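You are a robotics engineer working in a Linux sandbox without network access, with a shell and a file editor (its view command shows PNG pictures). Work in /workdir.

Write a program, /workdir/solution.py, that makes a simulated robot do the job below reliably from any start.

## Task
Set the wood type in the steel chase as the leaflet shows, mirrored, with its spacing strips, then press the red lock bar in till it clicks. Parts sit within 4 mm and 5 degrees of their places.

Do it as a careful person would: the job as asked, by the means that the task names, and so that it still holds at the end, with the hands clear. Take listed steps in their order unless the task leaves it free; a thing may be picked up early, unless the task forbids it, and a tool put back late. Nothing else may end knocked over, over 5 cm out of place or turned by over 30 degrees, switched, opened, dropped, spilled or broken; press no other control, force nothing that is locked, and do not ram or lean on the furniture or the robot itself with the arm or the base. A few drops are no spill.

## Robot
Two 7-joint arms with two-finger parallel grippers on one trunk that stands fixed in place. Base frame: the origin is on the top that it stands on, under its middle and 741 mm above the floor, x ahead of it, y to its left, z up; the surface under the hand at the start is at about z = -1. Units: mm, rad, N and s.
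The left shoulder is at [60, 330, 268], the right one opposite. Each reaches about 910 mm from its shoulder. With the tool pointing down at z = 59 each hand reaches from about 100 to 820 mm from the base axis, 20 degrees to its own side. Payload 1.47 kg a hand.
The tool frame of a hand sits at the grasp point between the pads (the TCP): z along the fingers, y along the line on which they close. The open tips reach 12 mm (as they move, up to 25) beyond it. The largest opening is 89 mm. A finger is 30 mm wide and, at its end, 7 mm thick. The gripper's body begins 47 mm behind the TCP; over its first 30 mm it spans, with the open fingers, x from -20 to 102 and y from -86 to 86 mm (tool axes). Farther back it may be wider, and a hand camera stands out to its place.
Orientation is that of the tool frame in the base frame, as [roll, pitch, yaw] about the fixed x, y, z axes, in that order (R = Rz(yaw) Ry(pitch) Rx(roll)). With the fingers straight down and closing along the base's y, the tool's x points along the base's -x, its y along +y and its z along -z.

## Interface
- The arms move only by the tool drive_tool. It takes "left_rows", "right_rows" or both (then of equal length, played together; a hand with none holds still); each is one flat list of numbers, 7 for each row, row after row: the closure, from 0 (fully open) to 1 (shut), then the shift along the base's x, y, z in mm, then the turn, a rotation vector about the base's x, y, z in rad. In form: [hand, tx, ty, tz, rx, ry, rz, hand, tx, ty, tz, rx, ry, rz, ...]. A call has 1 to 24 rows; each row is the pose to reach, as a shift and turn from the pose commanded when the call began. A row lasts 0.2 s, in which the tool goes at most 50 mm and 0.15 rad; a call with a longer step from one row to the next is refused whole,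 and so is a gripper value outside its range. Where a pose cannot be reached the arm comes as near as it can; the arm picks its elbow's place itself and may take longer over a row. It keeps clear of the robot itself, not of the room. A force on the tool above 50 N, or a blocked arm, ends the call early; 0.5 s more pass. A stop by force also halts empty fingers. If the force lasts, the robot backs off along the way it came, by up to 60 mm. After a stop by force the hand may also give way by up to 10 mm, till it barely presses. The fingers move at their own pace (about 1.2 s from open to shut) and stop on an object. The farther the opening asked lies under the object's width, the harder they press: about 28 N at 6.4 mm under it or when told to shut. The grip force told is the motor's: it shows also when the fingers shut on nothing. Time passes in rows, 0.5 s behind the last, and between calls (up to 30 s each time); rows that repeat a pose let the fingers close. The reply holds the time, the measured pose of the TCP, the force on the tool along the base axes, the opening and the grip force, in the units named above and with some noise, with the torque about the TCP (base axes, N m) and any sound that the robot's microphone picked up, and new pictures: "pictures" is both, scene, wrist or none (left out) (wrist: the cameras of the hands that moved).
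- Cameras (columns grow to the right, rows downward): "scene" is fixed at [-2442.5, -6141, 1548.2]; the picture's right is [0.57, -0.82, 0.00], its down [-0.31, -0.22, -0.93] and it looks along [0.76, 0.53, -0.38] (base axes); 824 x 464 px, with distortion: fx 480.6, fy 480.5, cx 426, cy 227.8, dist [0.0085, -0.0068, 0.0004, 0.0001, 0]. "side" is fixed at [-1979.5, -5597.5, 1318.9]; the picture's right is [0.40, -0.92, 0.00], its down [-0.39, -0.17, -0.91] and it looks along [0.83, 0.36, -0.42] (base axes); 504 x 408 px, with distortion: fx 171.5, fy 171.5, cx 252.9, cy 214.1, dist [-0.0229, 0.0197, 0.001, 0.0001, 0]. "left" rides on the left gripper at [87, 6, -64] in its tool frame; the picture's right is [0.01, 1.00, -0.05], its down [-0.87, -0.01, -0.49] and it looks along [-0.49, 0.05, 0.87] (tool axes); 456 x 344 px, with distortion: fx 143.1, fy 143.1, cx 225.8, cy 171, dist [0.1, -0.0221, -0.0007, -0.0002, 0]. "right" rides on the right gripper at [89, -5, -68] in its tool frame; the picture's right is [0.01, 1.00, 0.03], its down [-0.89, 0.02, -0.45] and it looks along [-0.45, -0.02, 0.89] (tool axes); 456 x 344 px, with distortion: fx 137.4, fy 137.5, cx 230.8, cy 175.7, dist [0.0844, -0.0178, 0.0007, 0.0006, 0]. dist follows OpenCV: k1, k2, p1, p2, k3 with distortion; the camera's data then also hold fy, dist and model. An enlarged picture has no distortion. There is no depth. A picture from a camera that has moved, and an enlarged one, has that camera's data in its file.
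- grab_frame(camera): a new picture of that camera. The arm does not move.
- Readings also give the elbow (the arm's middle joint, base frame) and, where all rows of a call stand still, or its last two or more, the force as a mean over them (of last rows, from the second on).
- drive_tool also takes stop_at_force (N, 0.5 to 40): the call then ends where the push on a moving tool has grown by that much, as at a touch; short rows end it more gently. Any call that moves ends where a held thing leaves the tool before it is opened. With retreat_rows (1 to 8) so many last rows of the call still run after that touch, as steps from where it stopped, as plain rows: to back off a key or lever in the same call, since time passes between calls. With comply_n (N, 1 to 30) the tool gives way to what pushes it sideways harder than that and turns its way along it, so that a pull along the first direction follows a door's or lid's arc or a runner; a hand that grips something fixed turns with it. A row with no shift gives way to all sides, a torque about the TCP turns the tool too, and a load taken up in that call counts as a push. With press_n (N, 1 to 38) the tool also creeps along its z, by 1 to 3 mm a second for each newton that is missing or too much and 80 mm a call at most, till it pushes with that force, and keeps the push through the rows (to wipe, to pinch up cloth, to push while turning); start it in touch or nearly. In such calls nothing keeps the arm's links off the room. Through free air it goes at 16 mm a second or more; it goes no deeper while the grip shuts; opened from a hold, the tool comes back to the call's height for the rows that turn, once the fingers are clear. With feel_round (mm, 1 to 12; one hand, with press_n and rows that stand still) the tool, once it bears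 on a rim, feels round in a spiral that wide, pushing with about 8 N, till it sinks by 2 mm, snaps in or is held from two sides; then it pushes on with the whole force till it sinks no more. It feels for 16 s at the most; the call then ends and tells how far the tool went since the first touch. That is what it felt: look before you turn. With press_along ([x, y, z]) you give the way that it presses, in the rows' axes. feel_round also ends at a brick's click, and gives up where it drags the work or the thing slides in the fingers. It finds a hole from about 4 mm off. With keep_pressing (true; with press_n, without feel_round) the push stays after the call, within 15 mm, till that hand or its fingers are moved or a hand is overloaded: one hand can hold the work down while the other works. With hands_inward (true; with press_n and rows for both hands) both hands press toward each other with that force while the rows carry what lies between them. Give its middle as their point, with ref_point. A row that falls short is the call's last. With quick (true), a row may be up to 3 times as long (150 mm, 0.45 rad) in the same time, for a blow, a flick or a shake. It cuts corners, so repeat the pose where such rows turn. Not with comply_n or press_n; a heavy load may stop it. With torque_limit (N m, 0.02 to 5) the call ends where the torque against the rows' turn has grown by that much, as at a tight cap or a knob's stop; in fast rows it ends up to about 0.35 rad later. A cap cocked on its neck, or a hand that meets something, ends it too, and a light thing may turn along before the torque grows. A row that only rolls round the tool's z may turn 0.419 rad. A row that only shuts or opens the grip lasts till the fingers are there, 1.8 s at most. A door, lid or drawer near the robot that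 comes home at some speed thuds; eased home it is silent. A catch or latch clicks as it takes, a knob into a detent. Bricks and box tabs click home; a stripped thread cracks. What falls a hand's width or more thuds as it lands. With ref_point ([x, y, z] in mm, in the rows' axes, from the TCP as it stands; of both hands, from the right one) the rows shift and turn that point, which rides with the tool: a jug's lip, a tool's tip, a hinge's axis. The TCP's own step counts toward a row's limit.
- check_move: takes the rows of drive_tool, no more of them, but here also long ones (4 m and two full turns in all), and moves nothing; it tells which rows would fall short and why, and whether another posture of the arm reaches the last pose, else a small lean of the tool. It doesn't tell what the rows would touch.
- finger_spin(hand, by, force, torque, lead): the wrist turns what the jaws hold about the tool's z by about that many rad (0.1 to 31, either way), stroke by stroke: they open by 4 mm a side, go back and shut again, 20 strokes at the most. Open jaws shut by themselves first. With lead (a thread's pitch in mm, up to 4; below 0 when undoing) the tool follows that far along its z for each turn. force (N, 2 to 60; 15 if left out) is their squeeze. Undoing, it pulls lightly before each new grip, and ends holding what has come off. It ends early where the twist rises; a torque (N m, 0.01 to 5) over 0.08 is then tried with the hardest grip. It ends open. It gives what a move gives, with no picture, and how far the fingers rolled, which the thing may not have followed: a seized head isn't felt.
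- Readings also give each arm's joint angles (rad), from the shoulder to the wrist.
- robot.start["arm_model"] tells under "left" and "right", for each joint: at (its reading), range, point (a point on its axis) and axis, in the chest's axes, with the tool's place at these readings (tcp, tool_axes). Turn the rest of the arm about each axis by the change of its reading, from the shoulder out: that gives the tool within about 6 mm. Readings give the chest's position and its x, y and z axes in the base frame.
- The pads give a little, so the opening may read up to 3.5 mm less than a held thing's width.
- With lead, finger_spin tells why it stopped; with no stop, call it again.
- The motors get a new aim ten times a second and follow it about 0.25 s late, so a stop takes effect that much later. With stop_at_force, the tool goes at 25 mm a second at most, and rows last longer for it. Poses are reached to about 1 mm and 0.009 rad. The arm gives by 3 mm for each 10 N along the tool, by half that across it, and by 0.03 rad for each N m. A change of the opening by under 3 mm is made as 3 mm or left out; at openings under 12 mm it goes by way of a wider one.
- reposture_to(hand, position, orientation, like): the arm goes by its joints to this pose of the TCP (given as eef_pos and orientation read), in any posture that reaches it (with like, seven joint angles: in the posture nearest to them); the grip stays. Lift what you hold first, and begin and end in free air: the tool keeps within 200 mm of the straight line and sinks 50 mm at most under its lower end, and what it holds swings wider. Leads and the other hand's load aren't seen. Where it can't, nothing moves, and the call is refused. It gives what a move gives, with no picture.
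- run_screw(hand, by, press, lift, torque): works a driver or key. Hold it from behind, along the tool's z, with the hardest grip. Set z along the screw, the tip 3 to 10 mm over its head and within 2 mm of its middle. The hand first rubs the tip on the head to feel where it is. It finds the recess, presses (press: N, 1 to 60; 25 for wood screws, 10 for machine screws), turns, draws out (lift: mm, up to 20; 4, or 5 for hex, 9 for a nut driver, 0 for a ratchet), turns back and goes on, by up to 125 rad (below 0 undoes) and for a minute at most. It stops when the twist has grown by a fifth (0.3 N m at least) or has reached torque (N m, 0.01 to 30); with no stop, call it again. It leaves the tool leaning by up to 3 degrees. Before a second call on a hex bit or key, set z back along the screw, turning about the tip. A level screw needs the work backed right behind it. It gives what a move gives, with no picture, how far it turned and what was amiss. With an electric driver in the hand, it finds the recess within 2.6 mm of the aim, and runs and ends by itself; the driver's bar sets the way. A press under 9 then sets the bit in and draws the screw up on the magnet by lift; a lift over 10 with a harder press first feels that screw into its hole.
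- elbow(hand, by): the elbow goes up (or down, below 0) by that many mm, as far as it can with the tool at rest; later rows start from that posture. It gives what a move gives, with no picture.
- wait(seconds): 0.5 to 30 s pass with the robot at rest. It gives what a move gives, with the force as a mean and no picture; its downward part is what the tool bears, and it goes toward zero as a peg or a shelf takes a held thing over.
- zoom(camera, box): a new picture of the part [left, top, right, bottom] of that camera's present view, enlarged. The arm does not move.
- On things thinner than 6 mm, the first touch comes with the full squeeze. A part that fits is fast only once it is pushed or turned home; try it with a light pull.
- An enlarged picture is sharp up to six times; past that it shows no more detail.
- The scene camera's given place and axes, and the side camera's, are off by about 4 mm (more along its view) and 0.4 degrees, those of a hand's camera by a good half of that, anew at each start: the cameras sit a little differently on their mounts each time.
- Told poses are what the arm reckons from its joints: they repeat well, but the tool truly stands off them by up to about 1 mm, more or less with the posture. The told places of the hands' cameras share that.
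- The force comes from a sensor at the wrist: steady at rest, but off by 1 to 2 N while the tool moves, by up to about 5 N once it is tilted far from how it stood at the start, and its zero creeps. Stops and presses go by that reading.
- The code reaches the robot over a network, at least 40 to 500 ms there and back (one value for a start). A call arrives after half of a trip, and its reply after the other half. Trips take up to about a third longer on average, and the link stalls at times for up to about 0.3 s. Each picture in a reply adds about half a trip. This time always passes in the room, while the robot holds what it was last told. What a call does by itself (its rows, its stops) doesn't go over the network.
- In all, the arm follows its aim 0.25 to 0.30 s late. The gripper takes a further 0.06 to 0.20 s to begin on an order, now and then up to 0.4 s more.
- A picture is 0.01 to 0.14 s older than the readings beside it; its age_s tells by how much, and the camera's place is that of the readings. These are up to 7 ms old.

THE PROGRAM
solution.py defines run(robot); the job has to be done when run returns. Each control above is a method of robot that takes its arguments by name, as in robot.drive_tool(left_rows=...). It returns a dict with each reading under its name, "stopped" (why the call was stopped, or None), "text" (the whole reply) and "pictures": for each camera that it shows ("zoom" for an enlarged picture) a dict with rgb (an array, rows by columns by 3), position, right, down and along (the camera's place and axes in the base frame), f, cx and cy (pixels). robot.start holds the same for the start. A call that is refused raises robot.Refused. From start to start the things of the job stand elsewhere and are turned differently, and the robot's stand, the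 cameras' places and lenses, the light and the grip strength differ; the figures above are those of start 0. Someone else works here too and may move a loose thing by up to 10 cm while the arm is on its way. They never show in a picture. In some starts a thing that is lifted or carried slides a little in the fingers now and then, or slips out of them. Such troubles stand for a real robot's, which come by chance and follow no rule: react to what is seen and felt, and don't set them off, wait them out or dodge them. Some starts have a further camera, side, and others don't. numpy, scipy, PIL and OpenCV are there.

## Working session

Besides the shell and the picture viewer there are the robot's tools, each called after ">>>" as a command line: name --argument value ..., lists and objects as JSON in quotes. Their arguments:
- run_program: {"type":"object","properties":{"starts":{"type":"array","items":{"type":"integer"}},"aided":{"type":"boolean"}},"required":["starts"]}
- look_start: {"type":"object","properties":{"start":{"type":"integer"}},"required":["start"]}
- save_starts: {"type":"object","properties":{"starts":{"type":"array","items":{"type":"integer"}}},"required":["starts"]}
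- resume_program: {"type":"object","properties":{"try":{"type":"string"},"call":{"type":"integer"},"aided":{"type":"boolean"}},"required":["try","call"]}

Start 0 reads:
t: 0.0
left_eef_pos: [463.0, -8.0, 341.5]
left_orientation: [3.141, 0.002, -3.141]
left_ft_force: [0.0, 0.0, 0.0]
left_torque: [0.0, 0.0, 0.0]
left_finger_gap: 88.9
left_finger_force: 0.1
left_joint angles: [0.485, 0.173, 0.241, 1.51, -0.042, 1.463, -2.414]
left_elbow: [142.7, 271.9, 548.1]
right_eef_pos: [439.5, -466.3, 257.9]
right_orientation: [3.141, 0.0, -3.141]
right_ft_force: [0.0, 0.0, 0.0]
right_torque: [0.0, 0.0, 0.0]
right_finger_gap: 88.9
right_finger_force: 0.0
right_joint angles: [-1.145, -0.328, 0.716, 2.201, 0.229, 1.201, 2.602]
right_elbow: [68.1, -263.9, 558.0]
chest position: [-0.0, 0.0, 268.1]
chest axes: [[1.0, -0.0002, 0.0], [0.0002, 1.0, 0.0], [0.0, 0.0, 1.0]]
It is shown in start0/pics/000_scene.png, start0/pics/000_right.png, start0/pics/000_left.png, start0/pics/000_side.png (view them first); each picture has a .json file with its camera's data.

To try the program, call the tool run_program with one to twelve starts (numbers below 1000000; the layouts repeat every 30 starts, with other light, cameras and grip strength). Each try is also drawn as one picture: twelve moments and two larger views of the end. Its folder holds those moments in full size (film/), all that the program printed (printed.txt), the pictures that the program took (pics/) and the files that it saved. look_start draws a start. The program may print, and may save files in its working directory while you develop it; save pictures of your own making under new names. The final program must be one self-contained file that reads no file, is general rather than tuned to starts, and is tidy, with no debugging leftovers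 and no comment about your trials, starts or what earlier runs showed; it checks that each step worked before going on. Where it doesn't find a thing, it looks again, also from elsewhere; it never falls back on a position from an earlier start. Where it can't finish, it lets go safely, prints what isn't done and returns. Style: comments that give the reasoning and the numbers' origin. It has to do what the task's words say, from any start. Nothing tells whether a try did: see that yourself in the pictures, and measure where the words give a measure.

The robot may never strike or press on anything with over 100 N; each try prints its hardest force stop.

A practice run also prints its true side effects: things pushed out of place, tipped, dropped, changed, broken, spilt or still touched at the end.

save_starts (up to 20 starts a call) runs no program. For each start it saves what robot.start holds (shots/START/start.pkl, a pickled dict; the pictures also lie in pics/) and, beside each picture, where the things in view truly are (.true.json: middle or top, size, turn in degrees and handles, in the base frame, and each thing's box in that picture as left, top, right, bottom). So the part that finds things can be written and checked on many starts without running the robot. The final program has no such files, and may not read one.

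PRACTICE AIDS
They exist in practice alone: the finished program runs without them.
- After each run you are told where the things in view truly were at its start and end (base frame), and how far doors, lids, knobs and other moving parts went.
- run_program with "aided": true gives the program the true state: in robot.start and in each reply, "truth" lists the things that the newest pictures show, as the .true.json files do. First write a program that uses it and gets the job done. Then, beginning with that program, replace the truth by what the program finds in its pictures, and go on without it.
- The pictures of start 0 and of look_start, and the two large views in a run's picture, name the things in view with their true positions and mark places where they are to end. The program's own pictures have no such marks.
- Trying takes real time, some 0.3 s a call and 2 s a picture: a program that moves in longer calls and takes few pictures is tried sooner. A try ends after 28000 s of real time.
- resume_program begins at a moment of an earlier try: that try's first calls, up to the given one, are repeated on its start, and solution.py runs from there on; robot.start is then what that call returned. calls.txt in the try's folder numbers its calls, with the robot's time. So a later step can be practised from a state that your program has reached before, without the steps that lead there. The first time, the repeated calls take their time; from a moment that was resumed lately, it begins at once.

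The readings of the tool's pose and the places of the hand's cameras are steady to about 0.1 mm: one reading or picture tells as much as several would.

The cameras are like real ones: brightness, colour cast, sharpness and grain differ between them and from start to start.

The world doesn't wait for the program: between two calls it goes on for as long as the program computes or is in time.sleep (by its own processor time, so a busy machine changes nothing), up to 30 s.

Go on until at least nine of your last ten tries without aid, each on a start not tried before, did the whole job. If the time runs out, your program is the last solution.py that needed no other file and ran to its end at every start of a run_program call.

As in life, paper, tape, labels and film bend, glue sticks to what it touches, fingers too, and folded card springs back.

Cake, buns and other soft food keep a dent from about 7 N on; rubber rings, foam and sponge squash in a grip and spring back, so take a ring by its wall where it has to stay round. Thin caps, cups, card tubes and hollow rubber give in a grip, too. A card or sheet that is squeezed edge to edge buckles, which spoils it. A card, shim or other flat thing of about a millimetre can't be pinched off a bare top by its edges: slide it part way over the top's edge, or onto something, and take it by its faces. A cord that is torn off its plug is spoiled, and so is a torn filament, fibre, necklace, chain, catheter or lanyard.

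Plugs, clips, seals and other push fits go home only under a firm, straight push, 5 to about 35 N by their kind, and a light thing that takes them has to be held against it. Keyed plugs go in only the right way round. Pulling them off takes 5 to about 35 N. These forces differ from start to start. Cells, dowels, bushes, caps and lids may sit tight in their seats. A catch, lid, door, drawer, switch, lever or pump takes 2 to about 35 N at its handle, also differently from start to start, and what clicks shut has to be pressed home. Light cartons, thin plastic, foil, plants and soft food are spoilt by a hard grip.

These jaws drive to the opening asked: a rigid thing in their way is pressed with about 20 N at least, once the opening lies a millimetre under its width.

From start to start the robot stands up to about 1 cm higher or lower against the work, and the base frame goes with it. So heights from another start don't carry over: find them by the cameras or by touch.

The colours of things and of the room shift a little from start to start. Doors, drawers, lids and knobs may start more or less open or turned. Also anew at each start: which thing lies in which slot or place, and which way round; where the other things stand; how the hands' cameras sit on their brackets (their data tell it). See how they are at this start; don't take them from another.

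```bash
cd /workdir && ls -laR . | head -50 && cat start0/pics/*.json
```

```text
.:
total 16
drwxr-xr-x  4 agent agent 4096 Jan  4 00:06 .
drwxr-xr-x 22 root  root  4096 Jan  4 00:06 ..
drwxr-xr-x  2 agent agent 4096 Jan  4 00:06 pics
drwxr-xr-x  3 agent agent 4096 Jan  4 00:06 start0

./pics:
total 8
drwxr-xr-x 2 agent agent 4096 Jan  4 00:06 .
drwxr-xr-x 4 agent agent 4096 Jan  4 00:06 ..

./start0:
total 12
drwxr-xr-x 3 agent agent 4096 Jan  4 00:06 .
drwxr-xr-x 4 agent agent 4096 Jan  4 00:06 ..
drwxr-xr-x 2 agent agent 4096 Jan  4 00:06 pics

./start0/pics:
total 1436
drwxr-xr-x 2 agent agent   4096 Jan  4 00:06 .
drwxr-xr-x 3 agent agent   4096 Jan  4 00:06 ..
-rw-r--r-- 1 agent agent    272 Jan  1  1970 000_left.json
-rw-r--r-- 1 agent agent 232449 Jan  1  1970 000_left.png
-rw-r--r-- 1 agent agent    275 Jan  1  1970 000_right.json
-rw-r--r-- 1 agent agent 233266 Jan  1  1970 000_right.png
-rw-r--r-- 1 agent agent    278 Jan  1  1970 000_scene.json
-rw-r--r-- 1 agent agent 603337 Jan  1  1970 000_scene.png
-rw-r--r-- 1 agent agent    275 Jan  1  1970 000_side.json
-rw-r--r-- 1 agent agent 372418 Jan  1  1970 000_side.png
{"position": [375.8, -2.2, 403.8], "right": [-0.0137, 0.9989, 0.0468], "down": [0.8724, -0.0109, 0.4888], "along": [0.4887, 0.0475, -0.8711], "f": 143.1, "cx": 225.8, "cy": 171.0, "fy": 143.1, "dist": [0.1, -0.0221, -0.0007, -0.0002, 0], "model": "radial", "age_s": 0.054}{"position": [349.7, -471.0, 325.8], "right": [-0.0091, 0.9996, -0.0247], "down": [0.8937, 0.0192, 0.4483], "along": [0.4486, -0.018, -0.8935], "f": 137.4, "cx": 230.8, "cy": 175.7, "fy": 137.5, "dist": [0.0844, -0.0178, 0.0007, 0.0006, 0], "model": "radial", "age_s": 0.025}{"position": [-2442.5, -6141.0, 1548.2], "right": [0.5706, -0.8212, 0.0], "down": [-0.3105, -0.2157, -0.9258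], "along": [0.7603, 0.5283, -0.3781], "f": 480.6, "cx": 426.0, "cy": 227.8, "fy": 480.5, "dist": [0.0085, -0.0068, 0.0004, 0.0001, 0], "model": "radial", "age_s": 0.046}{"position": [-1979.5, -5597.5, 1318.9], "right": [0.3962, -0.9181, 0.0], "down": [-0.3856, -0.1664, -0.9075], "along": [0.8332, 0.3596, -0.42], "f": 171.5, "cx": 252.9, "cy": 214.1, "fy": 171.5, "dist": [-0.0229, 0.0197, 0.001, 0.0001, 0], "model": "radial", "age_s": 0.025}
```

View /workdir/start0/pics/000_scene.png

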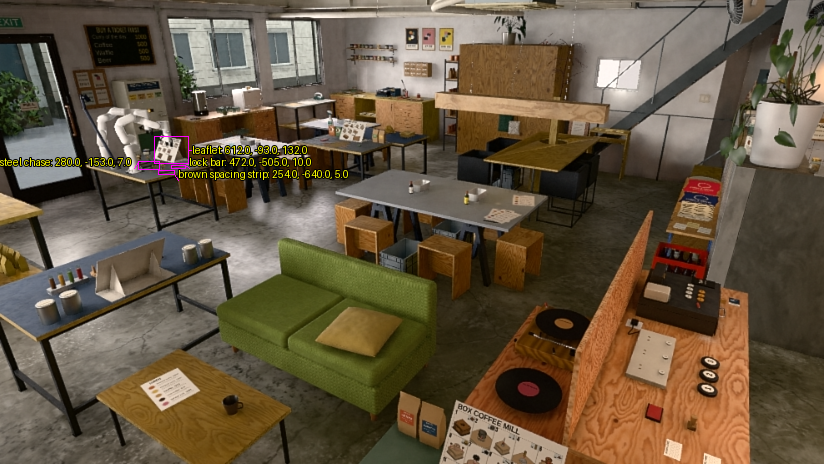

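View /workdir/start0/pics/000_left.png

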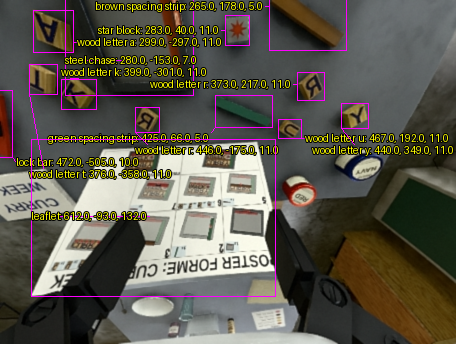

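View /workdir/start0/pics/000_right.png

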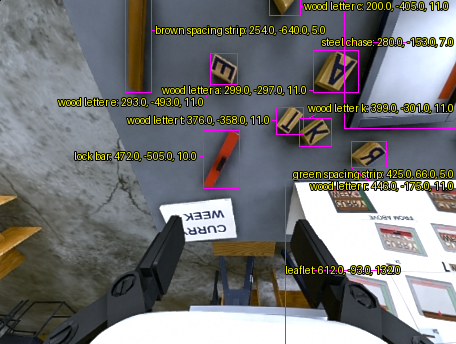

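View /workdir/start0/pics/000_side.png

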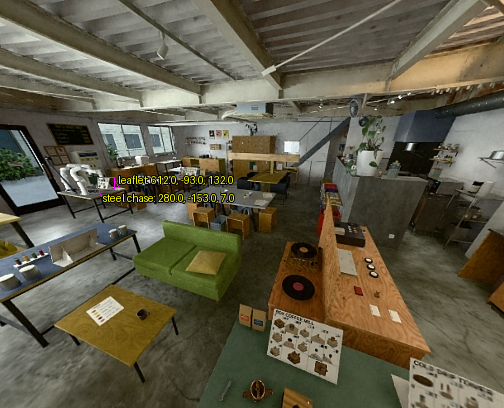

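>>> save_starts --starts '[0,1,2,3,4,5,6,7,8,9,10,11,12,13,14,15,16,17,18,19]'

```text
shots/0: start.pkl, pics/000_scene.true.json, pics/000_right.true.json, pics/000_left.true.json, pics/000_side.true.json
shots/1: start.pkl, pics/000_scene.true.json, pics/000_right.true.json, pics/000_left.true.json, pics/000_side.true.json
shots/2: start.pkl, pics/000_scene.true.json, pics/000_right.true.json, pics/000_left.true.json, pics/000_side.true.json
shots/3: start.pkl, pics/000_scene.true.json, pics/000_right.true.json, pics/000_left.true.json, pics/000_side.true.json
start 4: the simulator could not run this start; take another
shots/5: start.pkl, pics/000_scene.true.json, pics/000_right.true.json, pics/000_left.true.json, pics/000_side.true.json
shots/6: start.pkl, pics/000_scene.true.json, pics/000_right.true.json, pics/000_left.true.json, pics/000_side.true.json
shots/7: start.pkl, pics/000_scene.true.json, pics/000_right.true.json, pics/000_left.true.json, pics/000_side.true.json
shots/8: start.pkl, pics/000_scene.true.json, pics/000_right.true.json, pics/000_left.true.json, pics/000_side.true.json
shots/9: start.pkl, pics/000_scene.true.json, pics/000_right.true.json, pics/000_left.true.json, pics/000_side.true.json
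shots/10: start.pkl, pics/000_scene.true.json, pics/000_right.true.json, pics/000_left.true.json, pics/000_side.true.json
shots/11: start.pkl, pics/000_scene.true.json, pics/000_right.true.json, pics/000_left.true.json, pics/000_side.true.json
shots/12: start.pkl, pics/000_scene.true.json, pics/000_right.true.json, pics/000_left.true.json, pics/000_side.true.json
shots/13: start.pkl, pics/000_scene.true.json, pics/000_right.true.json, pics/000_left.true.json, pics/000_side.true.json
shots/14: start.pkl, pics/000_scene.true.json, pics/000_right.true.json, pics/000_left.true.json, pics/000_side.true.json
shots/15: start.pkl, pics/000_scene.true.json, pics/000_right.true.json, pics/000_left.true.json, pics/000_side.true.json
shots/16: start.pkl, pics/000_scene.true.json, pics/000_right.true.json, pics/000_left.true.json, pics/000_side.true.json
shots/17: start.pkl, pics/000_scene.true.json, pics/000_right.true.json, pics/000_left.true.json, pics/000_side.true.json
shots/18: start.pkl, pics/000_scene.true.json, pics/000_right.true.json, pics/000_left.true.json, pics/000_side.true.json
shots/19: start.pkl, pics/000_scene.true.json, pics/000_right.true.json, pics/000_left.true.json, pics/000_side.true.json
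```

>>> look_start --start 1

```text
t: 0.0
left_eef_pos: [448.9, 214.6, 228.3]
left_orientation: [3.14, -0.002, 3.141]
left_ft_force: [0.0, 0.0, 0.0]
left_torque: [0.0, 0.0, 0.0]
left_finger_gap: 88.7
left_finger_force: 0.1
left_joint angles: [1.401, -0.412, -0.998, 2.246, -0.377, 1.157, -2.541]
left_elbow: [88.0, 427.0, 548.1]
right_eef_pos: [445.1, -127.6, 264.8]
right_orientation: [3.14, 0.002, -3.141]
right_ft_force: [0.0, 0.0, 0.0]
right_torque: [0.0, 0.0, 0.0]
right_finger_gap: 88.7
right_finger_force: 0.1
right_joint angles: [0.817, -0.147, -0.314, 2.086, -0.047, 1.194, -2.618]
right_elbow: [75.9, -336.1, 565.1]
chest position: [-0.1, 0.0, 268.0]
chest axes: [[1.0, -0.0001, 0.0], [0.0001, 1.0, 0.0], [0.0, 0.0, 1.0]]
pictures: runs/002_start1/pics/000_scene.png, runs/002_start1/pics/000_right.png, runs/002_start1/pics/000_left.png, runs/002_start1/pics/000_side.png
```

```bash
cd /workdir && ls shots/0 shots/0/pics runs/* && cat shots/0/pics/000_left.true.json && echo && cat shots/0/pics/000_right.true.json && echo && cat shots/0/pics/000_scene.true.json; python3 -c "
import pickle
d=pickle.load(open('shots/0/start.pkl','rb'))
for k,v in d.items():
    if k=='pictures':
        for c,p in v.items(): print(c,{kk:(vv if kk!='rgb' else vv.shape) for kk,vv in p.items()})
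    else: print(k,':',v)
"; nproc; free -g; python3 -V; python3 -m pip list 2>/dev/null
```

```text
runs/002_start1:
pics

shots/0:
pics
start.pkl

shots/0/pics:
000_left.json
000_left.png
000_left.true.json
000_right.json
000_right.png
000_right.true.json
000_scene.json
000_scene.png
000_scene.true.json
000_side.json
000_side.png
000_side.true.json
{"time_s": 0.0, "things": [{"name": "steel chase", "centre": [280.0, -153.0, 7.0], "size": [212.0, 182.0, 16.0], "yaw": -176.0, "tilt": 0, "foot_top_z": [-1.0, 15.0], "box": [65, -13, 193, 95]}, {"name": "green spacing strip", "centre": [425.0, 66.0, 5.0], "size": [20.0, 149.0, 12.0], "yaw": 160.0, "tilt": 0, "foot_top_z": [-1.0, 11.0], "box": [215, 95, 272, 127]}, {"name": "brown spacing strip", "centre": [265.0, 178.0, 5.0], "size": [158.0, 20.0, 12.0], "yaw": 67.0, "tilt": 0, "foot_top_z": [-1.0, 11.0], "box": [269, -13, 346, 50]}, {"name": "brown spacing strip", "centre": [254.0, -640.0, 5.0], "size": [158.0, 20.0, 12.0], "yaw": 160.0, "tilt": 0, "foot_top_z": [-1.0, 11.0]}, {"name": "wood letter c", "centre": [200.0, -405.0, 11.0], "size": [28.0, 42.0, 23.0], "yaw": 136.0, "tilt": 0, "foot_top_z": [-1.0, 22.0]}, {"name": "wood letter u", "centre": [467.0, 192.0, 11.0], "size": [30.0, 42.0, 23.0], "yaw": -28.0, "tilt": 0, "foot_top_z": [-1.0, 22.0], "box": [278, 119, 301, 138]}, {"name": "wood letter r", "centre": [373.0, 217.0, 11.0], "size": [32.0, 42.0, 23.0], "yaw": 130.0, "tilt": 0, "foot_top_z": [-1.0, 22.0], "box": [297, 72, 324, 100]}, {"name": "wood letter r", "centre": [446.0, -175.0, 11.0], "size": [32.0, 42.0, 23.0], "yaw": 53.0, "tilt": 0, "foot_top_z": [-1.0, 22.0], "box": [135, 107, 159, 132]}, {"name": "wood letter y", "centre": [440.0, 349.0, 11.0], "size": [36.0, 42.0, 23.0], "yaw": 126.0, "tilt": 0, "foot_top_z":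 [-1.0, 22.0], "box": [341, 103, 368, 128]}, {"name": "wood letter e", "centre": [293.0, -493.0, 11.0], "size": [24.0, 42.0, 23.0], "yaw": 156.0, "tilt": 0, "foot_top_z": [-1.0, 22.0]}, {"name": "wood letter k", "centre": [399.0, -301.0, 11.0], "size": [34.0, 42.0, 23.0], "yaw": -137.0, "tilt": 0, "foot_top_z": [-1.0, 22.0], "box": [61, 79, 96, 109]}, {"name": "star block", "centre": [283.0, 40.0, 11.0], "size": [32.0, 42.0, 23.0], "yaw": 7.0, "tilt": 0, "foot_top_z": [-1.0, 22.0], "box": [225, 15, 249, 45]}, {"name": "lock bar", "centre": [472.0, -505.0, 10.0], "size": [158.0, 24.0, 21.0], "yaw": 153.0, "tilt": 0, "foot_top_z": [-1.0, 20.0], "box": [-15, 90, 12, 157]}, {"name": "wood letter t", "centre": [376.0, -358.0, 11.0], "size": [26.0, 42.0, 23.0], "yaw": -120.0, "tilt": 0, "foot_top_z": [-1.0, 22.0], "box": [29, 64, 57, 94]}, {"name": "leaflet", "centre": [612.0, -93.0, 132.0], "size": [420.0, 193.0, 265.0], "yaw": -87.0, "tilt": 0, "foot_top_z": [-1.0, 264.0], "box": [31, 139, 275, 296]}, {"name": "wood letter a", "centre": [299.0, -297.0, 11.0], "size": [40.0, 42.0, 23.0], "yaw": -109.0, "tilt": 0, "foot_top_z": [-1.0, 22.0], "box": [33, 10, 73, 52]}]}
{"time_s": 0.0, "things": [{"name": "steel chase", "centre": [280.0, -153.0, 7.0], "size": [212.0, 182.0, 16.0], "yaw": -176.0, "tilt": 0, "foot_top_z": [-1.0, 15.0], "box": [344, -9, 475, 128]}, {"name": "green spacing strip", "centre": [425.0, 66.0, 5.0], "size": [20.0, 149.0, 12.0], "yaw": 160.0, "tilt": 0, "foot_top_z": [-1.0, 11.0], "box": [459, 127, 475, 144]}, {"name": "brown spacing strip", "centre": [265.0, 178.0, 5.0], "size": [158.0, 20.0, 12.0], "yaw": 67.0, "tilt": 0, "foot_top_z": [-1.0, 11.0]}, {"name": "brown spacing strip", "centre": [254.0, -640.0, 5.0], "size": [158.0, 20.0, 12.0], "yaw": 160.0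, "tilt": 0, "foot_top_z": [-1.0, 11.0], "box": [125, -9, 151, 92]}, {"name": "wood letter c", "centre": [200.0, -405.0, 11.0], "size": [28.0, 42.0, 23.0], "yaw": 136.0, "tilt": 0, "foot_top_z": [-1.0, 22.0], "box": [269, -8, 300, 15]}, {"name": "wood letter u", "centre": [467.0, 192.0, 11.0], "size": [30.0, 42.0, 23.0], "yaw": -28.0, "tilt": 0, "foot_top_z": [-1.0, 22.0]}, {"name": "wood letter r", "centre": [373.0, 217.0, 11.0], "size": [32.0, 42.0, 23.0], "yaw": 130.0, "tilt": 0, "foot_top_z": [-1.0, 22.0]}, {"name": "wood letter r", "centre": [446.0, -175.0, 11.0], "size": [32.0, 42.0, 23.0], "yaw": 53.0, "tilt": 0, "foot_top_z": [-1.0, 22.0], "box": [351, 141, 386, 167]}, {"name": "wood letter y", "centre": [440.0, 349.0, 11.0], "size": [36.0, 42.0, 23.0], "yaw": 126.0, "tilt": 0, "foot_top_z": [-1.0, 22.0]}, {"name": "wood letter e", "centre": [293.0, -493.0, 11.0], "size": [24.0, 42.0, 23.0], "yaw": 156.0, "tilt": 0, "foot_top_z": [-1.0, 22.0], "box": [210, 53, 237, 84]}, {"name": "wood letter k", "centre": [399.0, -301.0, 11.0], "size": [34.0, 42.0, 23.0], "yaw": -137.0, "tilt": 0, "foot_top_z": [-1.0, 22.0], "box": [299, 118, 331, 146]}, {"name": "star block", "centre": [283.0, 40.0, 11.0], "size": [32.0, 42.0, 23.0], "yaw": 7.0, "tilt": 0, "foot_top_z": [-1.0, 22.0]}, {"name": "lock bar", "centre": [472.0, -505.0, 10.0], "size": [158.0, 24.0, 21.0], "yaw": 153.0, "tilt": 0, "foot_top_z": [-1.0, 20.0], "box": [203, 130, 239, 188]}, {"name": "wood letter t", "centre": [376.0, -358.0, 11.0], "size": [26.0, 42.0, 23.0], "yaw": -120.0, "tilt": 0, "foot_top_z": [-1.0, 22.0], "box": [276, 107, 303, 134]}, {"name": "leaflet", "centre": [612.0, -93.0, 132.0], "size": [420.0, 193.0, 265.0], "yaw": -87.0, "tilt": 0, "foot_top_z": [-1.0, 264.0], "box": [285, 179, 475, 360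]}, {"name": "wood letter a", "centre": [299.0, -297.0, 11.0], "size": [40.0, 42.0, 23.0], "yaw": -109.0, "tilt": 0, "foot_top_z": [-1.0, 22.0], "box": [313, 50, 358, 92]}]}
{"time_s": 0.0, "things": [{"name": "steel chase", "centre": [280.0, -153.0, 7.0], "size": [212.0, 182.0, 16.0], "yaw": -176.0, "tilt": 0, "foot_top_z": [-1.0, 15.0], "box": [138, 161, 159, 169]}, {"name": "green spacing strip", "centre": [425.0, 66.0, 5.0], "size": [20.0, 149.0, 12.0], "yaw": 160.0, "tilt": 0, "foot_top_z": [-1.0, 11.0]}, {"name": "brown spacing strip", "centre": [265.0, 178.0, 5.0], "size": [158.0, 20.0, 12.0], "yaw": 67.0, "tilt": 0, "foot_top_z": [-1.0, 11.0]}, {"name": "brown spacing strip", "centre": [254.0, -640.0, 5.0], "size": [158.0, 20.0, 12.0], "yaw": 160.0, "tilt": 0, "foot_top_z": [-1.0, 11.0], "box": [158, 170, 174, 174]}, {"name": "wood letter c", "centre": [200.0, -405.0, 11.0], "size": [28.0, 42.0, 23.0], "yaw": 136.0, "tilt": 0, "foot_top_z": [-1.0, 22.0]}, {"name": "wood letter u", "centre": [467.0, 192.0, 11.0], "size": [30.0, 42.0, 23.0], "yaw": -28.0, "tilt": 0, "foot_top_z": [-1.0, 22.0]}, {"name": "wood letter r", "centre": [373.0, 217.0, 11.0], "size": [32.0, 42.0, 23.0], "yaw": 130.0, "tilt": 0, "foot_top_z": [-1.0, 22.0]}, {"name": "wood letter r", "centre": [446.0, -175.0, 11.0], "size": [32.0, 42.0, 23.0], "yaw": 53.0, "tilt": 0, "foot_top_z": [-1.0, 22.0]}, {"name": "wood letter y", "centre": [440.0, 349.0, 11.0], "size": [36.0, 42.0, 23.0], "yaw": 126.0, "tilt": 0, "foot_top_z": [-1.0, 22.0]}, {"name": "wood letter e", "centre": [293.0, -493.0, 11.0], "size": [24.0, 42.0, 23.0], "yaw": 156.0, "tilt": 0, "foot_top_z": [-1.0, 22.0]}, {"name": "wood letter k", "centre": [399.0, -301.0, 11.0], "size": [34.0, 42.0, 23.0], "yaw": -137.0, "tilt": 0, "foot_top_z":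 [-1.0, 22.0]}, {"name": "star block", "centre": [283.0, 40.0, 11.0], "size": [32.0, 42.0, 23.0], "yaw": 7.0, "tilt": 0, "foot_top_z": [-1.0, 22.0]}, {"name": "lock bar", "centre": [472.0, -505.0, 10.0], "size": [158.0, 24.0, 21.0], "yaw": 153.0, "tilt": 0, "foot_top_z": [-1.0, 20.0], "box": [171, 165, 185, 168]}, {"name": "wood letter t", "centre": [376.0, -358.0, 11.0], "size": [26.0, 42.0, 23.0], "yaw": -120.0, "tilt": 0, "foot_top_z": [-1.0, 22.0]}, {"name": "leaflet", "centre": [612.0, -93.0, 132.0], "size": [420.0, 193.0, 265.0], "yaw": -87.0, "tilt": 0, "foot_top_z": [-1.0, 264.0], "box": [154, 136, 188, 163]}, {"name": "wood letter a", "centre": [299.0, -297.0, 11.0], "size": [40.0, 42.0, 23.0], "yaw": -109.0, "tilt": 0, "foot_top_z": [-1.0, 22.0]}]}stopped : None
text : t: 0.0
left_eef_pos: [463.0, -8.0, 341.5]
left_orientation: [3.141, 0.002, -3.141]
left_ft_force: [0.0, 0.0, 0.0]
left_torque: [0.0, 0.0, 0.0]
left_finger_gap: 88.9
left_finger_force: 0.1
left_joint angles: [0.485, 0.173, 0.241, 1.51, -0.042, 1.463, -2.414]
left_elbow: [142.7, 271.9, 548.1]
right_eef_pos: [439.5, -466.3, 257.9]
right_orientation: [3.141, 0.0, -3.141]
right_ft_force: [0.0, 0.0, 0.0]
right_torque: [0.0, 0.0, 0.0]
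right_finger_gap: 88.9
right_finger_force: 0.0
right_joint angles: [-1.145, -0.328, 0.716, 2.201, 0.229, 1.201, 2.602]
right_elbow: [68.1, -263.9, 558.0]
chest position: [-0.0, 0.0, 268.1]
chest axes: [[1.0, -0.0002, 0.0], [0.0002, 1.0, 0.0], [0.0, 0.0, 1.0]]
t : 0.0
left_eef_pos : [463.0, -8.0, 341.5]
left_orientation : [3.141, 0.002, -3.141]
left_ft_force : [0.0, 0.0, 0.0]
left_torque : [0.0, 0.0, 0.0]
left_finger_gap : 88.9
left_finger_force : 0.1
left_joint angles : [0.485, 0.173, 0.241, 1.51, -0.042, 1.463, -2.414]
left_elbow : [142.7, 271.9, 548.1]
right_eef_pos : [439.5, -466.3, 257.9]
right_orientation : [3.141, 0.0, -3.141]
right_ft_force : [0.0, 0.0, 0.0]
right_torque : [0.0, 0.0, 0.0]
right_finger_gap : 88.9
right_finger_force : 0.0
right_joint angles : [-1.145, -0.328, 0.716, 2.201, 0.229, 1.201, 2.602]
right_elbow : [68.1, -263.9, 558.0]
chest position : [-0.0, 0.0, 268.1]
chest axes : [[1.0, -0.0002, 0.0], [0.0002, 1.0, 0.0], [0.0, 0.0, 1.0]]
scene {'position': array([-2442.5, -6141. ,  1548.2]), 'right': array([ 0.5706, -0.8212,  0.    ]), 'down': array([-0.3105, -0.2157, -0.9258]), 'along': array([ 0.7603,  0.5283, -0.3781]), 'f': 480.6, 'cx': 426.0, 'cy': 227.8, 'fy': 480.5, 'dist': array([ 0.0085, -0.0068,  0.0004,  0.0001,  0.    ]), 'model': 'radial', 'age_s': 0.046, 'rgb': (464, 824, 3)}
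right {'position': array([ 349.7, -471. ,  325.8]), 'right': array([-0.0091,  0.9996, -0.0247]), 'down': array([0.8937, 0.0192, 0.4483]), 'along': array([ 0.4486, -0.018 , -0.8935]), 'f': 137.4, 'cx': 230.8, 'cy': 175.7, 'fy': 137.5, 'dist': array([ 0.0844, -0.0178,  0.0007,  0.0006,  0.    ]), 'model': 'radial', 'age_s': 0.025, 'rgb': (344, 456, 3)}
left {'position': array([375.8,  -2.2, 403.8]), 'right': array([-0.0137,  0.9989,  0.0468]), 'down': array([ 0.8724, -0.0109,  0.4888]), 'along': array([ 0.4887,  0.0475, -0.8711]), 'f': 143.1, 'cx': 225.8, 'cy': 171.0, 'fy': 143.1, 'dist': array([ 0.1   , -0.0221, -0.0007, -0.0002,  0.    ]), 'model': 'radial', 'age_s': 0.054, 'rgb': (344, 456, 3)}
side {'position': array([-1979.5, -5597.5,  1318.9]), 'right': array([ 0.3962, -0.9181,  0.    ]), 'down': array([-0.3856, -0.1664, -0.9075]), 'along': array([ 0.8332,  0.3596, -0.42  ]), 'f': 171.5, 'cx': 252.9, 'cy': 214.1, 'fy': 171.5, 'dist': array([-0.0229,  0.0197,  0.001 ,  0.0001,  0.    ]), 'model': 'radial', 'age_s': 0.025, 'rgb': (408, 504, 3)}
arm_model : {'left': {'at': [0.48555, 0.17349, 0.24068, 1.50971, -0.04206, 1.46276, -2.41379], 'range': [[-3.05433, 3.05433], [-2.02458, 2.05949], [-3.05433, 3.05433], [-0.05236, 3.15905], [-3.05433, 3.05433], [-1.65806, 3.10669], [-3.05433, 3.05433]], 'point': [[60.0, 330.0, 0.0], [60.0, 330.0, 0.0], [104.7, 306.4, 288.6], [143.3, 271.9, 279.8], [406.0, 42.4, 320.1], [406.0, 42.4, 320.1], [462.9, -8.1, 223.2]], 'axis': [[0.0, 0.0, -1.0], [0.4667, 0.8844, 0.0], [-0.1526, 0.0805, -0.985], [0.6609, 0.7494, -0.0411], [-0.7428, 0.6609, 0.1071], [0.6648, 0.747, 0.0007], [-0.001, -0.0001, 1.0]], 'slides': [False, False, False, False, False, False, False], 'tcp': [463.0, -8.1, 73.4], 'tool_axes': [[-1.0, -0.0005, -0.001], [-0.0005, 1.0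, 0.0001], [0.001, 0.0001, -1.0]]}, 'right': {'at': [-1.14494, -0.3276, 0.71628, 2.20086, 0.22829, 1.20026, 2.60246], 'range': [[-3.05433, 3.05433], [-2.02458, 2.05949], [-3.05433, 3.05433], [-0.05236, 3.15905], [-3.05433, 3.05433], [-1.65806, 3.10669], [-3.05433, 3.05433]], 'point': [[60.0, -330.0, 0.0], [60.0, -330.0, 0.0], [21.1, -244.2, 277.5], [67.9, -264.1, 290.2], [374.3, -427.1, 236.6], [374.3, -427.1, 236.6], [439.5, -466.2, 139.7]], 'axis': [[0.0, 0.0, 1.0], [0.9107, 0.4131, 0.0], [-0.1329, 0.293, 0.9468], [0.4301, 0.8777, -0.2112], [0.7998, -0.479, -0.3618], [0.5137, 0.858, -0.0003], [0.0001, -0.0004, -1.0]], 'slides': [False, False, False, False, False, False, False], 'tcp': [439.5, -466.2, -10.1], 'tool_axes': [[-1.0, 0.0003, -0.0001], [0.0003, 1.0, -0.0004], [0.0001, -0.0004, -1.0]]}}
2
               total        used        free      shared  buff/cache   available
Mem:               3           0           3           0           0           3
Swap:              0           0           0
Python 3.13.15
```

View /workdir/runs/002_start1/pics/000_left.png

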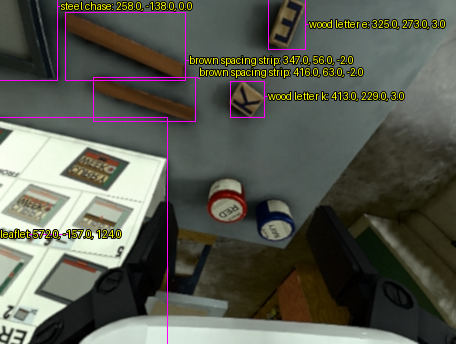

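View /workdir/runs/002_start1/pics/000_right.png

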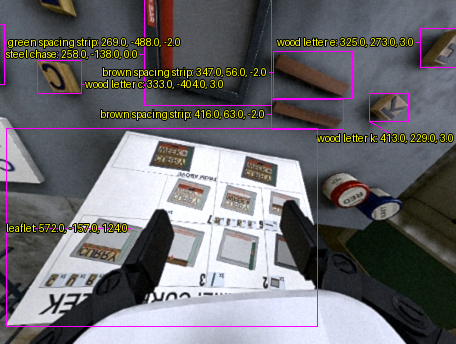

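>>> save_starts --starts '[20,21,22,23,24,25,26,27,28,29,34]'

```text
shots/20: start.pkl, pics/000_scene.true.json, pics/000_right.true.json, pics/000_left.true.json, pics/000_side.true.json
shots/21: start.pkl, pics/000_scene.true.json, pics/000_right.true.json, pics/000_left.true.json, pics/000_side.true.json
shots/22: start.pkl, pics/000_scene.true.json, pics/000_right.true.json, pics/000_left.true.json, pics/000_side.true.json
shots/23: start.pkl, pics/000_scene.true.json, pics/000_right.true.json, pics/000_left.true.json, pics/000_side.true.json
shots/24: start.pkl, pics/000_scene.true.json, pics/000_right.true.json, pics/000_left.true.json, pics/000_side.true.json
shots/25: start.pkl, pics/000_scene.true.json, pics/000_right.true.json, pics/000_left.true.json, pics/000_side.true.json
shots/26: start.pkl, pics/000_scene.true.json, pics/000_right.true.json, pics/000_left.true.json, pics/000_side.true.json
shots/27: start.pkl, pics/000_scene.true.json, pics/000_right.true.json, pics/000_left.true.json, pics/000_side.true.json
shots/28: start.pkl, pics/000_scene.true.json, pics/000_right.true.json, pics/000_left.true.json, pics/000_side.true.json
shots/29: start.pkl, pics/000_scene.true.json, pics/000_right.true.json, pics/000_left.true.json, pics/000_side.true.json
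shots/34: start.pkl, pics/000_scene.true.json, pics/000_right.true.json, pics/000_left.true.json, pics/000_side.true.json
```

```bash
cd /workdir && cat > /tmp/tab.py <<'E'
import json,glob,pickle,os
for s in sorted(int(x) for x in os.listdir('shots')):
    if not os.path.exists(f'shots/{s}/start.pkl'): continue
    d=pickle.load(open(f'shots/{s}/start.pkl','rb'))
    t=json.load(open(f'shots/{s}/pics/000_left.true.json'))['things']
    print('==',s,d['left_eef_pos'],d['right_eef_pos'],list(d['pictures']),[ (p['rgb'].shape,p['f']) for p in d['pictures'].values()], d['pictures']['scene']['position'])
    for x in t:
        print('   ',x['name'],x['centre'],x['size'],x['yaw'],x['tilt'],x['foot_top_z'], {k:v for k,v in x.items() if k not in('name','centre','size','yaw','tilt','foot_top_z','box')} or '')
E
python3 /tmp/tab.py > /tmp/tab.txt; head -70 /tmp/tab.txt; grep == /tmp/tab.txt | cut -c1-230
```

```text
== 0 [463.0, -8.0, 341.5] [439.5, -466.3, 257.9] ['scene', 'right', 'left', 'side'] [((464, 824, 3), 480.6), ((344, 456, 3), 137.4), ((344, 456, 3), 143.1), ((408, 504, 3), 171.5)] [-2442.5 -6141.   1548.2]
    steel chase [280.0, -153.0, 7.0] [212.0, 182.0, 16.0] -176.0 0 [-1.0, 15.0] 
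    green spacing strip [425.0, 66.0, 5.0] [20.0, 149.0, 12.0] 160.0 0 [-1.0, 11.0] 
    brown spacing strip [265.0, 178.0, 5.0] [158.0, 20.0, 12.0] 67.0 0 [-1.0, 11.0] 
    brown spacing strip [254.0, -640.0, 5.0] [158.0, 20.0, 12.0] 160.0 0 [-1.0, 11.0] 
    wood letter c [200.0, -405.0, 11.0] [28.0, 42.0, 23.0] 136.0 0 [-1.0, 22.0] 
    wood letter u [467.0, 192.0, 11.0] [30.0, 42.0, 23.0] -28.0 0 [-1.0, 22.0] 
    wood letter r [373.0, 217.0, 11.0] [32.0, 42.0, 23.0] 130.0 0 [-1.0, 22.0] 
    wood letter r [446.0, -175.0, 11.0] [32.0, 42.0, 23.0] 53.0 0 [-1.0, 22.0] 
    wood letter y [440.0, 349.0, 11.0] [36.0, 42.0, 23.0] 126.0 0 [-1.0, 22.0] 
    wood letter e [293.0, -493.0, 11.0] [24.0, 42.0, 23.0] 156.0 0 [-1.0, 22.0] 
    wood letter k [399.0, -301.0, 11.0] [34.0, 42.0, 23.0] -137.0 0 [-1.0, 22.0] 
    star block [283.0, 40.0, 11.0] [32.0, 42.0, 23.0] 7.0 0 [-1.0, 22.0] 
    lock bar [472.0, -505.0, 10.0] [158.0, 24.0, 21.0] 153.0 0 [-1.0, 20.0] 
    wood letter t [376.0, -358.0, 11.0] [26.0, 42.0, 23.0] -120.0 0 [-1.0, 22.0] 
    leaflet [612.0, -93.0, 132.0] [420.0, 193.0, 265.0] -87.0 0 [-1.0, 264.0] 
    wood letter a [299.0, -297.0, 11.0] [40.0, 42.0, 23.0] -109.0 0 [-1.0, 22.0] 
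== 1 [448.9, 214.6, 228.3] [445.1, -127.6, 264.8] ['scene', 'right', 'left', 'side'] [((464, 824, 3), 592.7), ((344, 456, 3), 142.5), ((344, 456, 3), 166.0), ((408, 504, 3), 468.5)] [2551.    87.  1356.4]
    steel chase [258.0, -138.0, 0.0] [212.0, 182.0, 16.0] -16.0 0 [-8.0, 8.0] 
    green spacing strip [269.0, -488.0, -2.0] [20.0, 149.0, 12.0] -114.0 0 [-8.0, 4.0] 
    brown spacing strip [347.0, 56.0, -2.0] [158.0, 20.0, 12.0] -111.0 0 [-8.0, 4.0] 
    brown spacing strip [416.0, 63.0, -2.0] [158.0, 20.0, 12.0] -107.0 0 [-8.0, 4.0] 
    wood letter c [333.0, -404.0, 3.0] [28.0, 42.0, 23.0] 86.0 0 [-8.0, 15.0] 
    wood letter u [223.0, 247.0, 3.0] [30.0, 42.0, 23.0] -82.0 0 [-8.0, 15.0] 
    wood letter r [210.0, 33.0, 3.0] [32.0, 42.0, 23.0] 85.0 0 [-8.0, 15.0] 
    wood letter r [108.0, -29.0, 3.0] [32.0, 42.0, 23.0] 90.0 0 [-8.0, 15.0] 
    wood letter y [180.0, 109.0, 3.0] [36.0, 42.0, 23.0] -155.0 0 [-8.0, 15.0] 
    wood letter w [65.0, 156.0, 3.0] [44.0, 42.0, 23.0] 143.0 0 [-8.0, 15.0] 
    wood letter e [325.0, 273.0, 3.0] [24.0, 42.0, 23.0] 72.0 0 [-8.0, 15.0] 
    wood letter e [41.0, -242.0, 3.0] [24.0, 42.0, 23.0] -116.0 0 [-8.0, 15.0] 
    wood letter k [413.0, 229.0, 3.0] [34.0, 42.0, 23.0] -33.0 0 [-8.0, 15.0] 
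    star block [130.0, -500.0, 3.0] [32.0, 42.0, 23.0] 56.0 0 [-8.0, 15.0] 
    lock bar [258.0, -627.0, 2.0] [158.0, 24.0, 21.0] -80.0 0 [-8.0, 13.0] 
    leaflet [572.0, -157.0, 124.0] [420.0, 193.0, 265.0] -104.0 0 [-8.0, 257.0] 
== 2 [451.9, 343.8, 230.8] [506.2, 1.4, 284.5] ['scene', 'right', 'left', 'side'] [((464, 824, 3), 551.1), ((344, 456, 3), 115.2), ((344, 456, 3), 149.4), ((408, 504, 3), 181.6)] [ 1559.1 -6878.5  1448.7]
    steel chase [288.0, 72.0, -1.0] [212.0, 182.0, 16.0] -92.0 0 [-9.0, 7.0] 
    green spacing strip [508.0, -241.0, -3.0] [20.0, 149.0, 12.0] -23.0 0 [-9.0, 3.0] 
    brown spacing strip [359.0, 488.0, -3.0] [158.0, 20.0, 12.0] -3.0 0 [-9.0, 3.0] 
    brown spacing strip [355.0, 242.0, -3.0] [158.0, 20.0, 12.0] -1.0 0 [-9.0, 3.0] 
    wood letter r [514.0, -391.0, 3.0] [32.0, 42.0, 23.0] 96.0 0 [-9.0, 15.0] 
    wood letter r [356.0, -158.0, 3.0] [32.0, 42.0, 23.0] 108.0 0 [-9.0, 15.0] 
    wood letter y [361.0, 314.0, 3.0] [36.0, 42.0, 23.0] 77.0 0 [-9.0, 15.0] 
    wood letter e [301.0, -253.0, 3.0] [24.0, 42.0, 23.0] -90.0 0 [-9.0, 15.0] 
    wood letter e [449.0, -108.0, 3.0] [24.0, 42.0, 23.0] 18.0 0 [-9.0, 15.0] 
    wood letter k [247.0, 323.0, 3.0] [34.0, 42.0, 23.0] 73.0 0 [-9.0, 15.0] 
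    lock bar [356.0, -377.0, 2.0] [158.0, 24.0, 21.0] 58.0 0 [-9.0, 12.0] 
    leaflet [595.0, 79.0, 124.0] [420.0, 193.0, 265.0] -76.0 0 [-9.0, 257.0] 
    red poster ink tin [614.0, 378.0, 21.0] [82.0, 82.0, 60.0] -146.0 0 [-9.0, 51.0] 
    navy poster ink tin [553.0, 533.0, 21.0] [82.0, 82.0, 60.0] -137.0 0 [-9.0, 51.0] 
    wood letter t [404.0, -239.0, 3.0] [26.0, 42.0, 23.0] -105.0 0 [-9.0, 15.0] 
    wood letter a [277.0, -177.0, 3.0] [40.0, 42.0, 23.0] -44.0 0 [-9.0, 15.0] 
== 3 [416.5, 201.6, 262.8] [425.2, -182.8, 290.9] ['scene', 'right', 'left', 'side'] [((464, 824, 3), 322.7), ((344, 456, 3), 154.3), ((344, 456, 3), 182.5), ((408, 504, 3), 375.0)] [-93.7  -6.  789.8]
    steel chase [241.0, -45.0, -1.0] [212.0, 182.0, 16.0] 171.0 0 [-9.0, 7.0] 
    green spacing strip [269.0, 427.0, -3.0] [20.0, 149.0, 12.0] 130.0 0 [-9.0, 3.0] 
    brown spacing strip [538.0, 267.0, -3.0] [158.0, 20.0, 12.0] -99.0 0 [-9.0, 3.0] 
    brown spacing strip [393.0, -245.0, -3.0] [158.0, 20.0, 12.0] -86.0 0 [-9.0, 3.0] 
    wood letter c [430.0, 314.0, 2.0] [28.0, 42.0, 23.0] -31.0 0 [-9.0, 14.0] 
    wood letter u [134.0, -164.0, 2.0] [30.0, 42.0, 23.0] 157.0 0 [-9.0, 14.0] 
    wood letter r [278.0, 237.0, 2.0] [32.0, 42.0, 23.0] 20.0 0 [-9.0, 14.0] 
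    wood letter r [419.0, 229.0, 2.0] [32.0, 42.0, 23.0] 37.0 0 [-9.0, 14.0] 
    wood letter y [404.0, 71.0, 2.0] [36.0, 42.0, 23.0] -91.0 0 [-9.0, 14.0] 
    wood letter w [463.0, -142.0, 2.0] [44.0, 42.0, 23.0] -36.0 0 [-9.0, 14.0] 
    wood letter e [312.0, -516.0, 2.0] [24.0, 42.0, 23.0] 50.0 0 [-9.0, 14.0] 
    wood letter e [266.0, -380.0, 2.0] [24.0, 42.0, 23.0] 15.0 0 [-9.0, 14.0] 
    wood letter k [165.0, 165.0, 2.0] [34.0, 42.0, 23.0] -140.0 0 [-9.0, 14.0] 
    star block [286.0, 172.0, 2.0] [32.0, 42.0, 23.0] -120.0 0 [-9.0, 14.0] 
    leaflet [638.0, -159.0, 123.0] [420.0, 193.0, 265.0] -99.0 0 [-9.0, 256.0] 
    wood letter t [324.0, -296.0, 2.0] [26.0, 42.0, 23.0] -101.0 0 [-9.0, 14.0] 
== 5 [450.8, 455.7, 275.6] [460.8, 51.4, 265.3] ['scene', 'right', 'left', 'side'] [((464, 824, 3), 549.1), ((344, 456, 3), 174.4), ((344, 456, 3), 151.2), ((408, 504, 3), 526.2)] [ 1063.4 -6249.9   713.9]
    steel chase [273.0, 139.0, 4.0] [212.0, 182.0, 16.0] 86.0 0 [-4.0, 12.0] 
== 0 [463.0, -8.0, 341.5] [439.5, -466.3, 257.9] ['scene', 'right', 'left', 'side'] [((464, 824, 3), 480.6), ((344, 456, 3), 137.4), ((344, 456, 3), 143.1), ((408, 504, 3), 171.5)] [-2442.5 -6141.   1548.2]
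== 1 [448.9, 214.6, 228.3] [445.1, -127.6, 264.8] ['scene', 'right', 'left', 'side'] [((464, 824, 3), 592.7), ((344, 456, 3), 142.5), ((344, 456, 3), 166.0), ((408, 504, 3), 468.5)] [2551.    87.  1356.4]
== 2 [451.9, 343.8, 230.8] [506.2, 1.4, 284.5] ['scene', 'right', 'left', 'side'] [((464, 824, 3), 551.1), ((344, 456, 3), 115.2), ((344, 456, 3), 149.4), ((408, 504, 3), 181.6)] [ 1559.1 -6878.5  1448.7]
== 3 [416.5, 201.6, 262.8] [425.2, -182.8, 290.9] ['scene', 'right', 'left', 'side'] [((464, 824, 3), 322.7), ((344, 456, 3), 154.3), ((344, 456, 3), 182.5), ((408, 504, 3), 375.0)] [-93.7  -6.  789.8]
== 5 [450.8, 455.7, 275.6] [460.8, 51.4, 265.3] ['scene', 'right', 'left', 'side'] [((464, 824, 3), 549.1), ((344, 456, 3), 174.4), ((344, 456, 3), 151.2), ((408, 504, 3), 526.2)] [ 1063.4 -6249.9   713.9]
== 6 [459.6, 272.4, 246.8] [459.4, -54.0, 264.2] ['scene', 'right', 'left', 'side'] [((464, 824, 3), 295.6), ((344, 456, 3), 145.9), ((344, 456, 3), 167.9), ((408, 504, 3), 400.2)] [-93.1   3.  790.2]
== 7 [429.9, 505.7, 280.6] [461.7, -31.6, 284.8] ['scene', 'right', 'left', 'side'] [((464, 824, 3), 503.3), ((344, 456, 3), 152.0), ((344, 456, 3), 166.6), ((408, 504, 3), 472.7)] [-3713.2 -5176.7  1096.3]
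== 8 [392.5, 400.3, 334.0] [463.2, -4.6, 272.4] ['scene', 'right', 'left', 'side'] [((464, 824, 3), 590.7), ((344, 456, 3), 149.0), ((344, 456, 3), 135.7), ((408, 504, 3), 526.2)] [ 2532.9 -6169.5  1205.6]
== 9 [464.5, 433.3, 272.5] [460.2, -45.0, 251.8] ['scene', 'right', 'left', 'side'] [((464, 824, 3), 633.1), ((344, 456, 3), 191.0), ((344, 456, 3), 174.3), ((408, 504, 3), 526.2)] [  453.3 -6953.    975.7]
== 10 [67.9, 730.5, 292.1] [458.4, 60.7, 275.2] ['scene', 'right', 'left', 'side'] [((464, 824, 3), 639.4), ((344, 456, 3), 152.9), ((344, 456, 3), 146.2), ((408, 504, 3), 553.0)] [ 926.   832.6 1570.8]
== 11 [383.6, 78.1, 326.6] [472.3, -249.0, 229.6] ['scene', 'right', 'left', 'side'] [((464, 824, 3), 298.4), ((344, 456, 3), 169.2), ((344, 456, 3), 150.9), ((408, 504, 3), 532.2)] [-97.7  -4.8 785.9]
== 12 [462.2, 26.8, 315.2] [462.8, -437.2, 253.8] ['scene', 'right', 'left', 'side'] [((464, 824, 3), 606.8), ((344, 456, 3), 150.6), ((344, 456, 3), 191.1), ((408, 504, 3), 196.5)] [ 2186.9 -6507.7  1000. ]
== 13 [67.6, 730.6, 321.1] [458.6, 61.5, 271.7] ['scene', 'right', 'left', 'side'] [((464, 824, 3), 455.8), ((344, 456, 3), 126.3), ((344, 456, 3), 162.3), ((408, 504, 3), 542.1)] [ 1457.3 -6295.   1265.5]
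== 14 [375.5, 503.8, 337.9] [461.6, 28.9, 261.0] ['scene', 'right', 'left', 'side'] [((464, 824, 3), 558.6), ((344, 456, 3), 130.9), ((344, 456, 3), 134.3), ((408, 504, 3), 531.4)] [  252.6 -6677.3  1002.2]
== 15 [531.9, 4.5, 239.9] [371.8, -275.1, 321.6] ['scene', 'right', 'left', 'side'] [((464, 824, 3), 298.0), ((344, 456, 3), 147.8), ((344, 456, 3), 156.5), ((408, 504, 3), 542.1)] [ 3963.2 -5147.8  1601. ]
== 16 [424.3, 187.1, 243.7] [433.7, -161.7, 276.9] ['scene', 'right', 'left', 'side'] [((464, 824, 3), 512.5), ((344, 456, 3), 121.6), ((344, 456, 3), 128.0), ((408, 504, 3), 531.4)] [  377.8 -6559.   1386.2]
== 17 [393.4, 243.4, 325.4] [385.8, -67.5, 302.3] ['scene', 'right', 'left', 'side'] [((464, 824, 3), 476.6), ((344, 456, 3), 135.2), ((344, 456, 3), 189.8), ((408, 504, 3), 453.8)] [ 1082.  -6339.1   882.3]
== 18 [371.7, 122.9, 309.5] [426.4, -179.8, 299.5] ['scene', 'right', 'left', 'side'] [((464, 824, 3), 392.4), ((344, 456, 3), 148.0), ((344, 456, 3), 132.9), ((408, 504, 3), 536.7)] [ 2457.7 -5478.3  1562.6]
== 19 [454.1, 89.3, 228.0] [354.1, -167.0, 334.7] ['scene', 'right', 'left', 'side'] [((464, 824, 3), 326.2), ((344, 456, 3), 147.0), ((344, 456, 3), 168.1), ((408, 504, 3), 211.4)] [-97.4 -14.2 787.5]
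== 20 [68.1, 730.4, 311.1] [462.6, 11.8, 285.9] ['scene', 'right', 'left', 'side'] [((464, 824, 3), 633.1), ((344, 456, 3), 135.7), ((344, 456, 3), 166.5), ((408, 504, 3), 531.4)] [-1711.6   494.4  1535.3]
== 21 [67.5, 730.3, 290.3] [458.1, 66.1, 236.7] ['scene', 'right', 'left', 'side'] [((464, 824, 3), 511.3), ((344, 456, 3), 164.9), ((344, 456, 3), 131.9), ((408, 504, 3), 542.1)] [ 2443.8 -5720.9   834. ]
== 22 [462.1, -3.4, 283.6] [74.9, -729.9, 322.8] ['scene', 'right', 'left', 'side'] [((464, 824, 3), 633.1), ((344, 456, 3), 144.7), ((344, 456, 3), 165.3), ((408, 504, 3), 542.1)] [  170.2 -7350.3   817.8]
== 23 [461.5, -30.2, 336.5] [448.8, -474.1, 333.3] ['scene', 'right', 'left', 'side'] [((464, 824, 3), 471.2), ((344, 456, 3), 154.6), ((344, 456, 3), 137.6), ((408, 504, 3), 480.4)] [-1995.9 -6520.6  1346.9]
== 24 [380.2, 93.0, 324.3] [455.4, -376.6, 292.0] ['scene', 'right', 'left', 'side'] [((464, 824, 3), 519.9), ((344, 456, 3), 153.7), ((344, 456, 3), 146.0), ((408, 504, 3), 461.8)] [ 1329.3 -6467.1   808.4]
== 25 [386.8, -61.8, 297.2] [76.3, -730.1, 252.2] ['scene', 'right', 'left', 'side'] [((464, 824, 3), 555.3), ((344, 456, 3), 157.2), ((344, 456, 3), 190.6), ((408, 504, 3), 179.2)] [ -547.4 -6854.8  1019. ]
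== 26 [454.9, 85.5, 252.2] [473.9, -422.4, 314.9] ['scene', 'right', 'left', 'side'] [((464, 824, 3), 589.3), ((344, 456, 3), 142.8), ((344, 456, 3), 181.4), ((408, 504, 3), 291.6)] [ 1184.8 -6478.2   691.2]
== 27 [389.1, 49.1, 289.1] [431.5, -388.5, 255.3] ['scene', 'right', 'left', 'side'] [((464, 824, 3), 427.4), ((344, 456, 3), 123.2), ((344, 456, 3), 154.8), ((408, 504, 3), 490.1)] [ 2406.7 -5814.3  1564.5]
== 28 [414.3, 489.3, 310.5] [462.3, 17.2, 245.0] ['scene', 'right', 'left', 'side'] [((464, 824, 3), 421.9), ((344, 456, 3), 130.6), ((344, 456, 3), 133.6), ((408, 504, 3), 547.5)] [ 2077.7 -5926.7  1058.4]
== 29 [382.7, 84.6, 299.0] [407.1, -290.7, 309.5] ['scene', 'right', 'left', 'side'] [((464, 824, 3), 555.2), ((344, 456, 3), 135.1), ((344, 456, 3), 124.6), ((408, 504, 3), 216.2)] [  463.1 -6741.7  1019.8]
== 34 [400.7, 231.5, 310.2] [450.5, -106.7, 284.1] ['scene', 'right', 'left', 'side'] [((464, 824, 3), 612.2), ((344, 456, 3), 117.5), ((344, 456, 3), 172.4), ((408, 504, 3), 168.2)] [  787.6 -7205.   1186.2]
```

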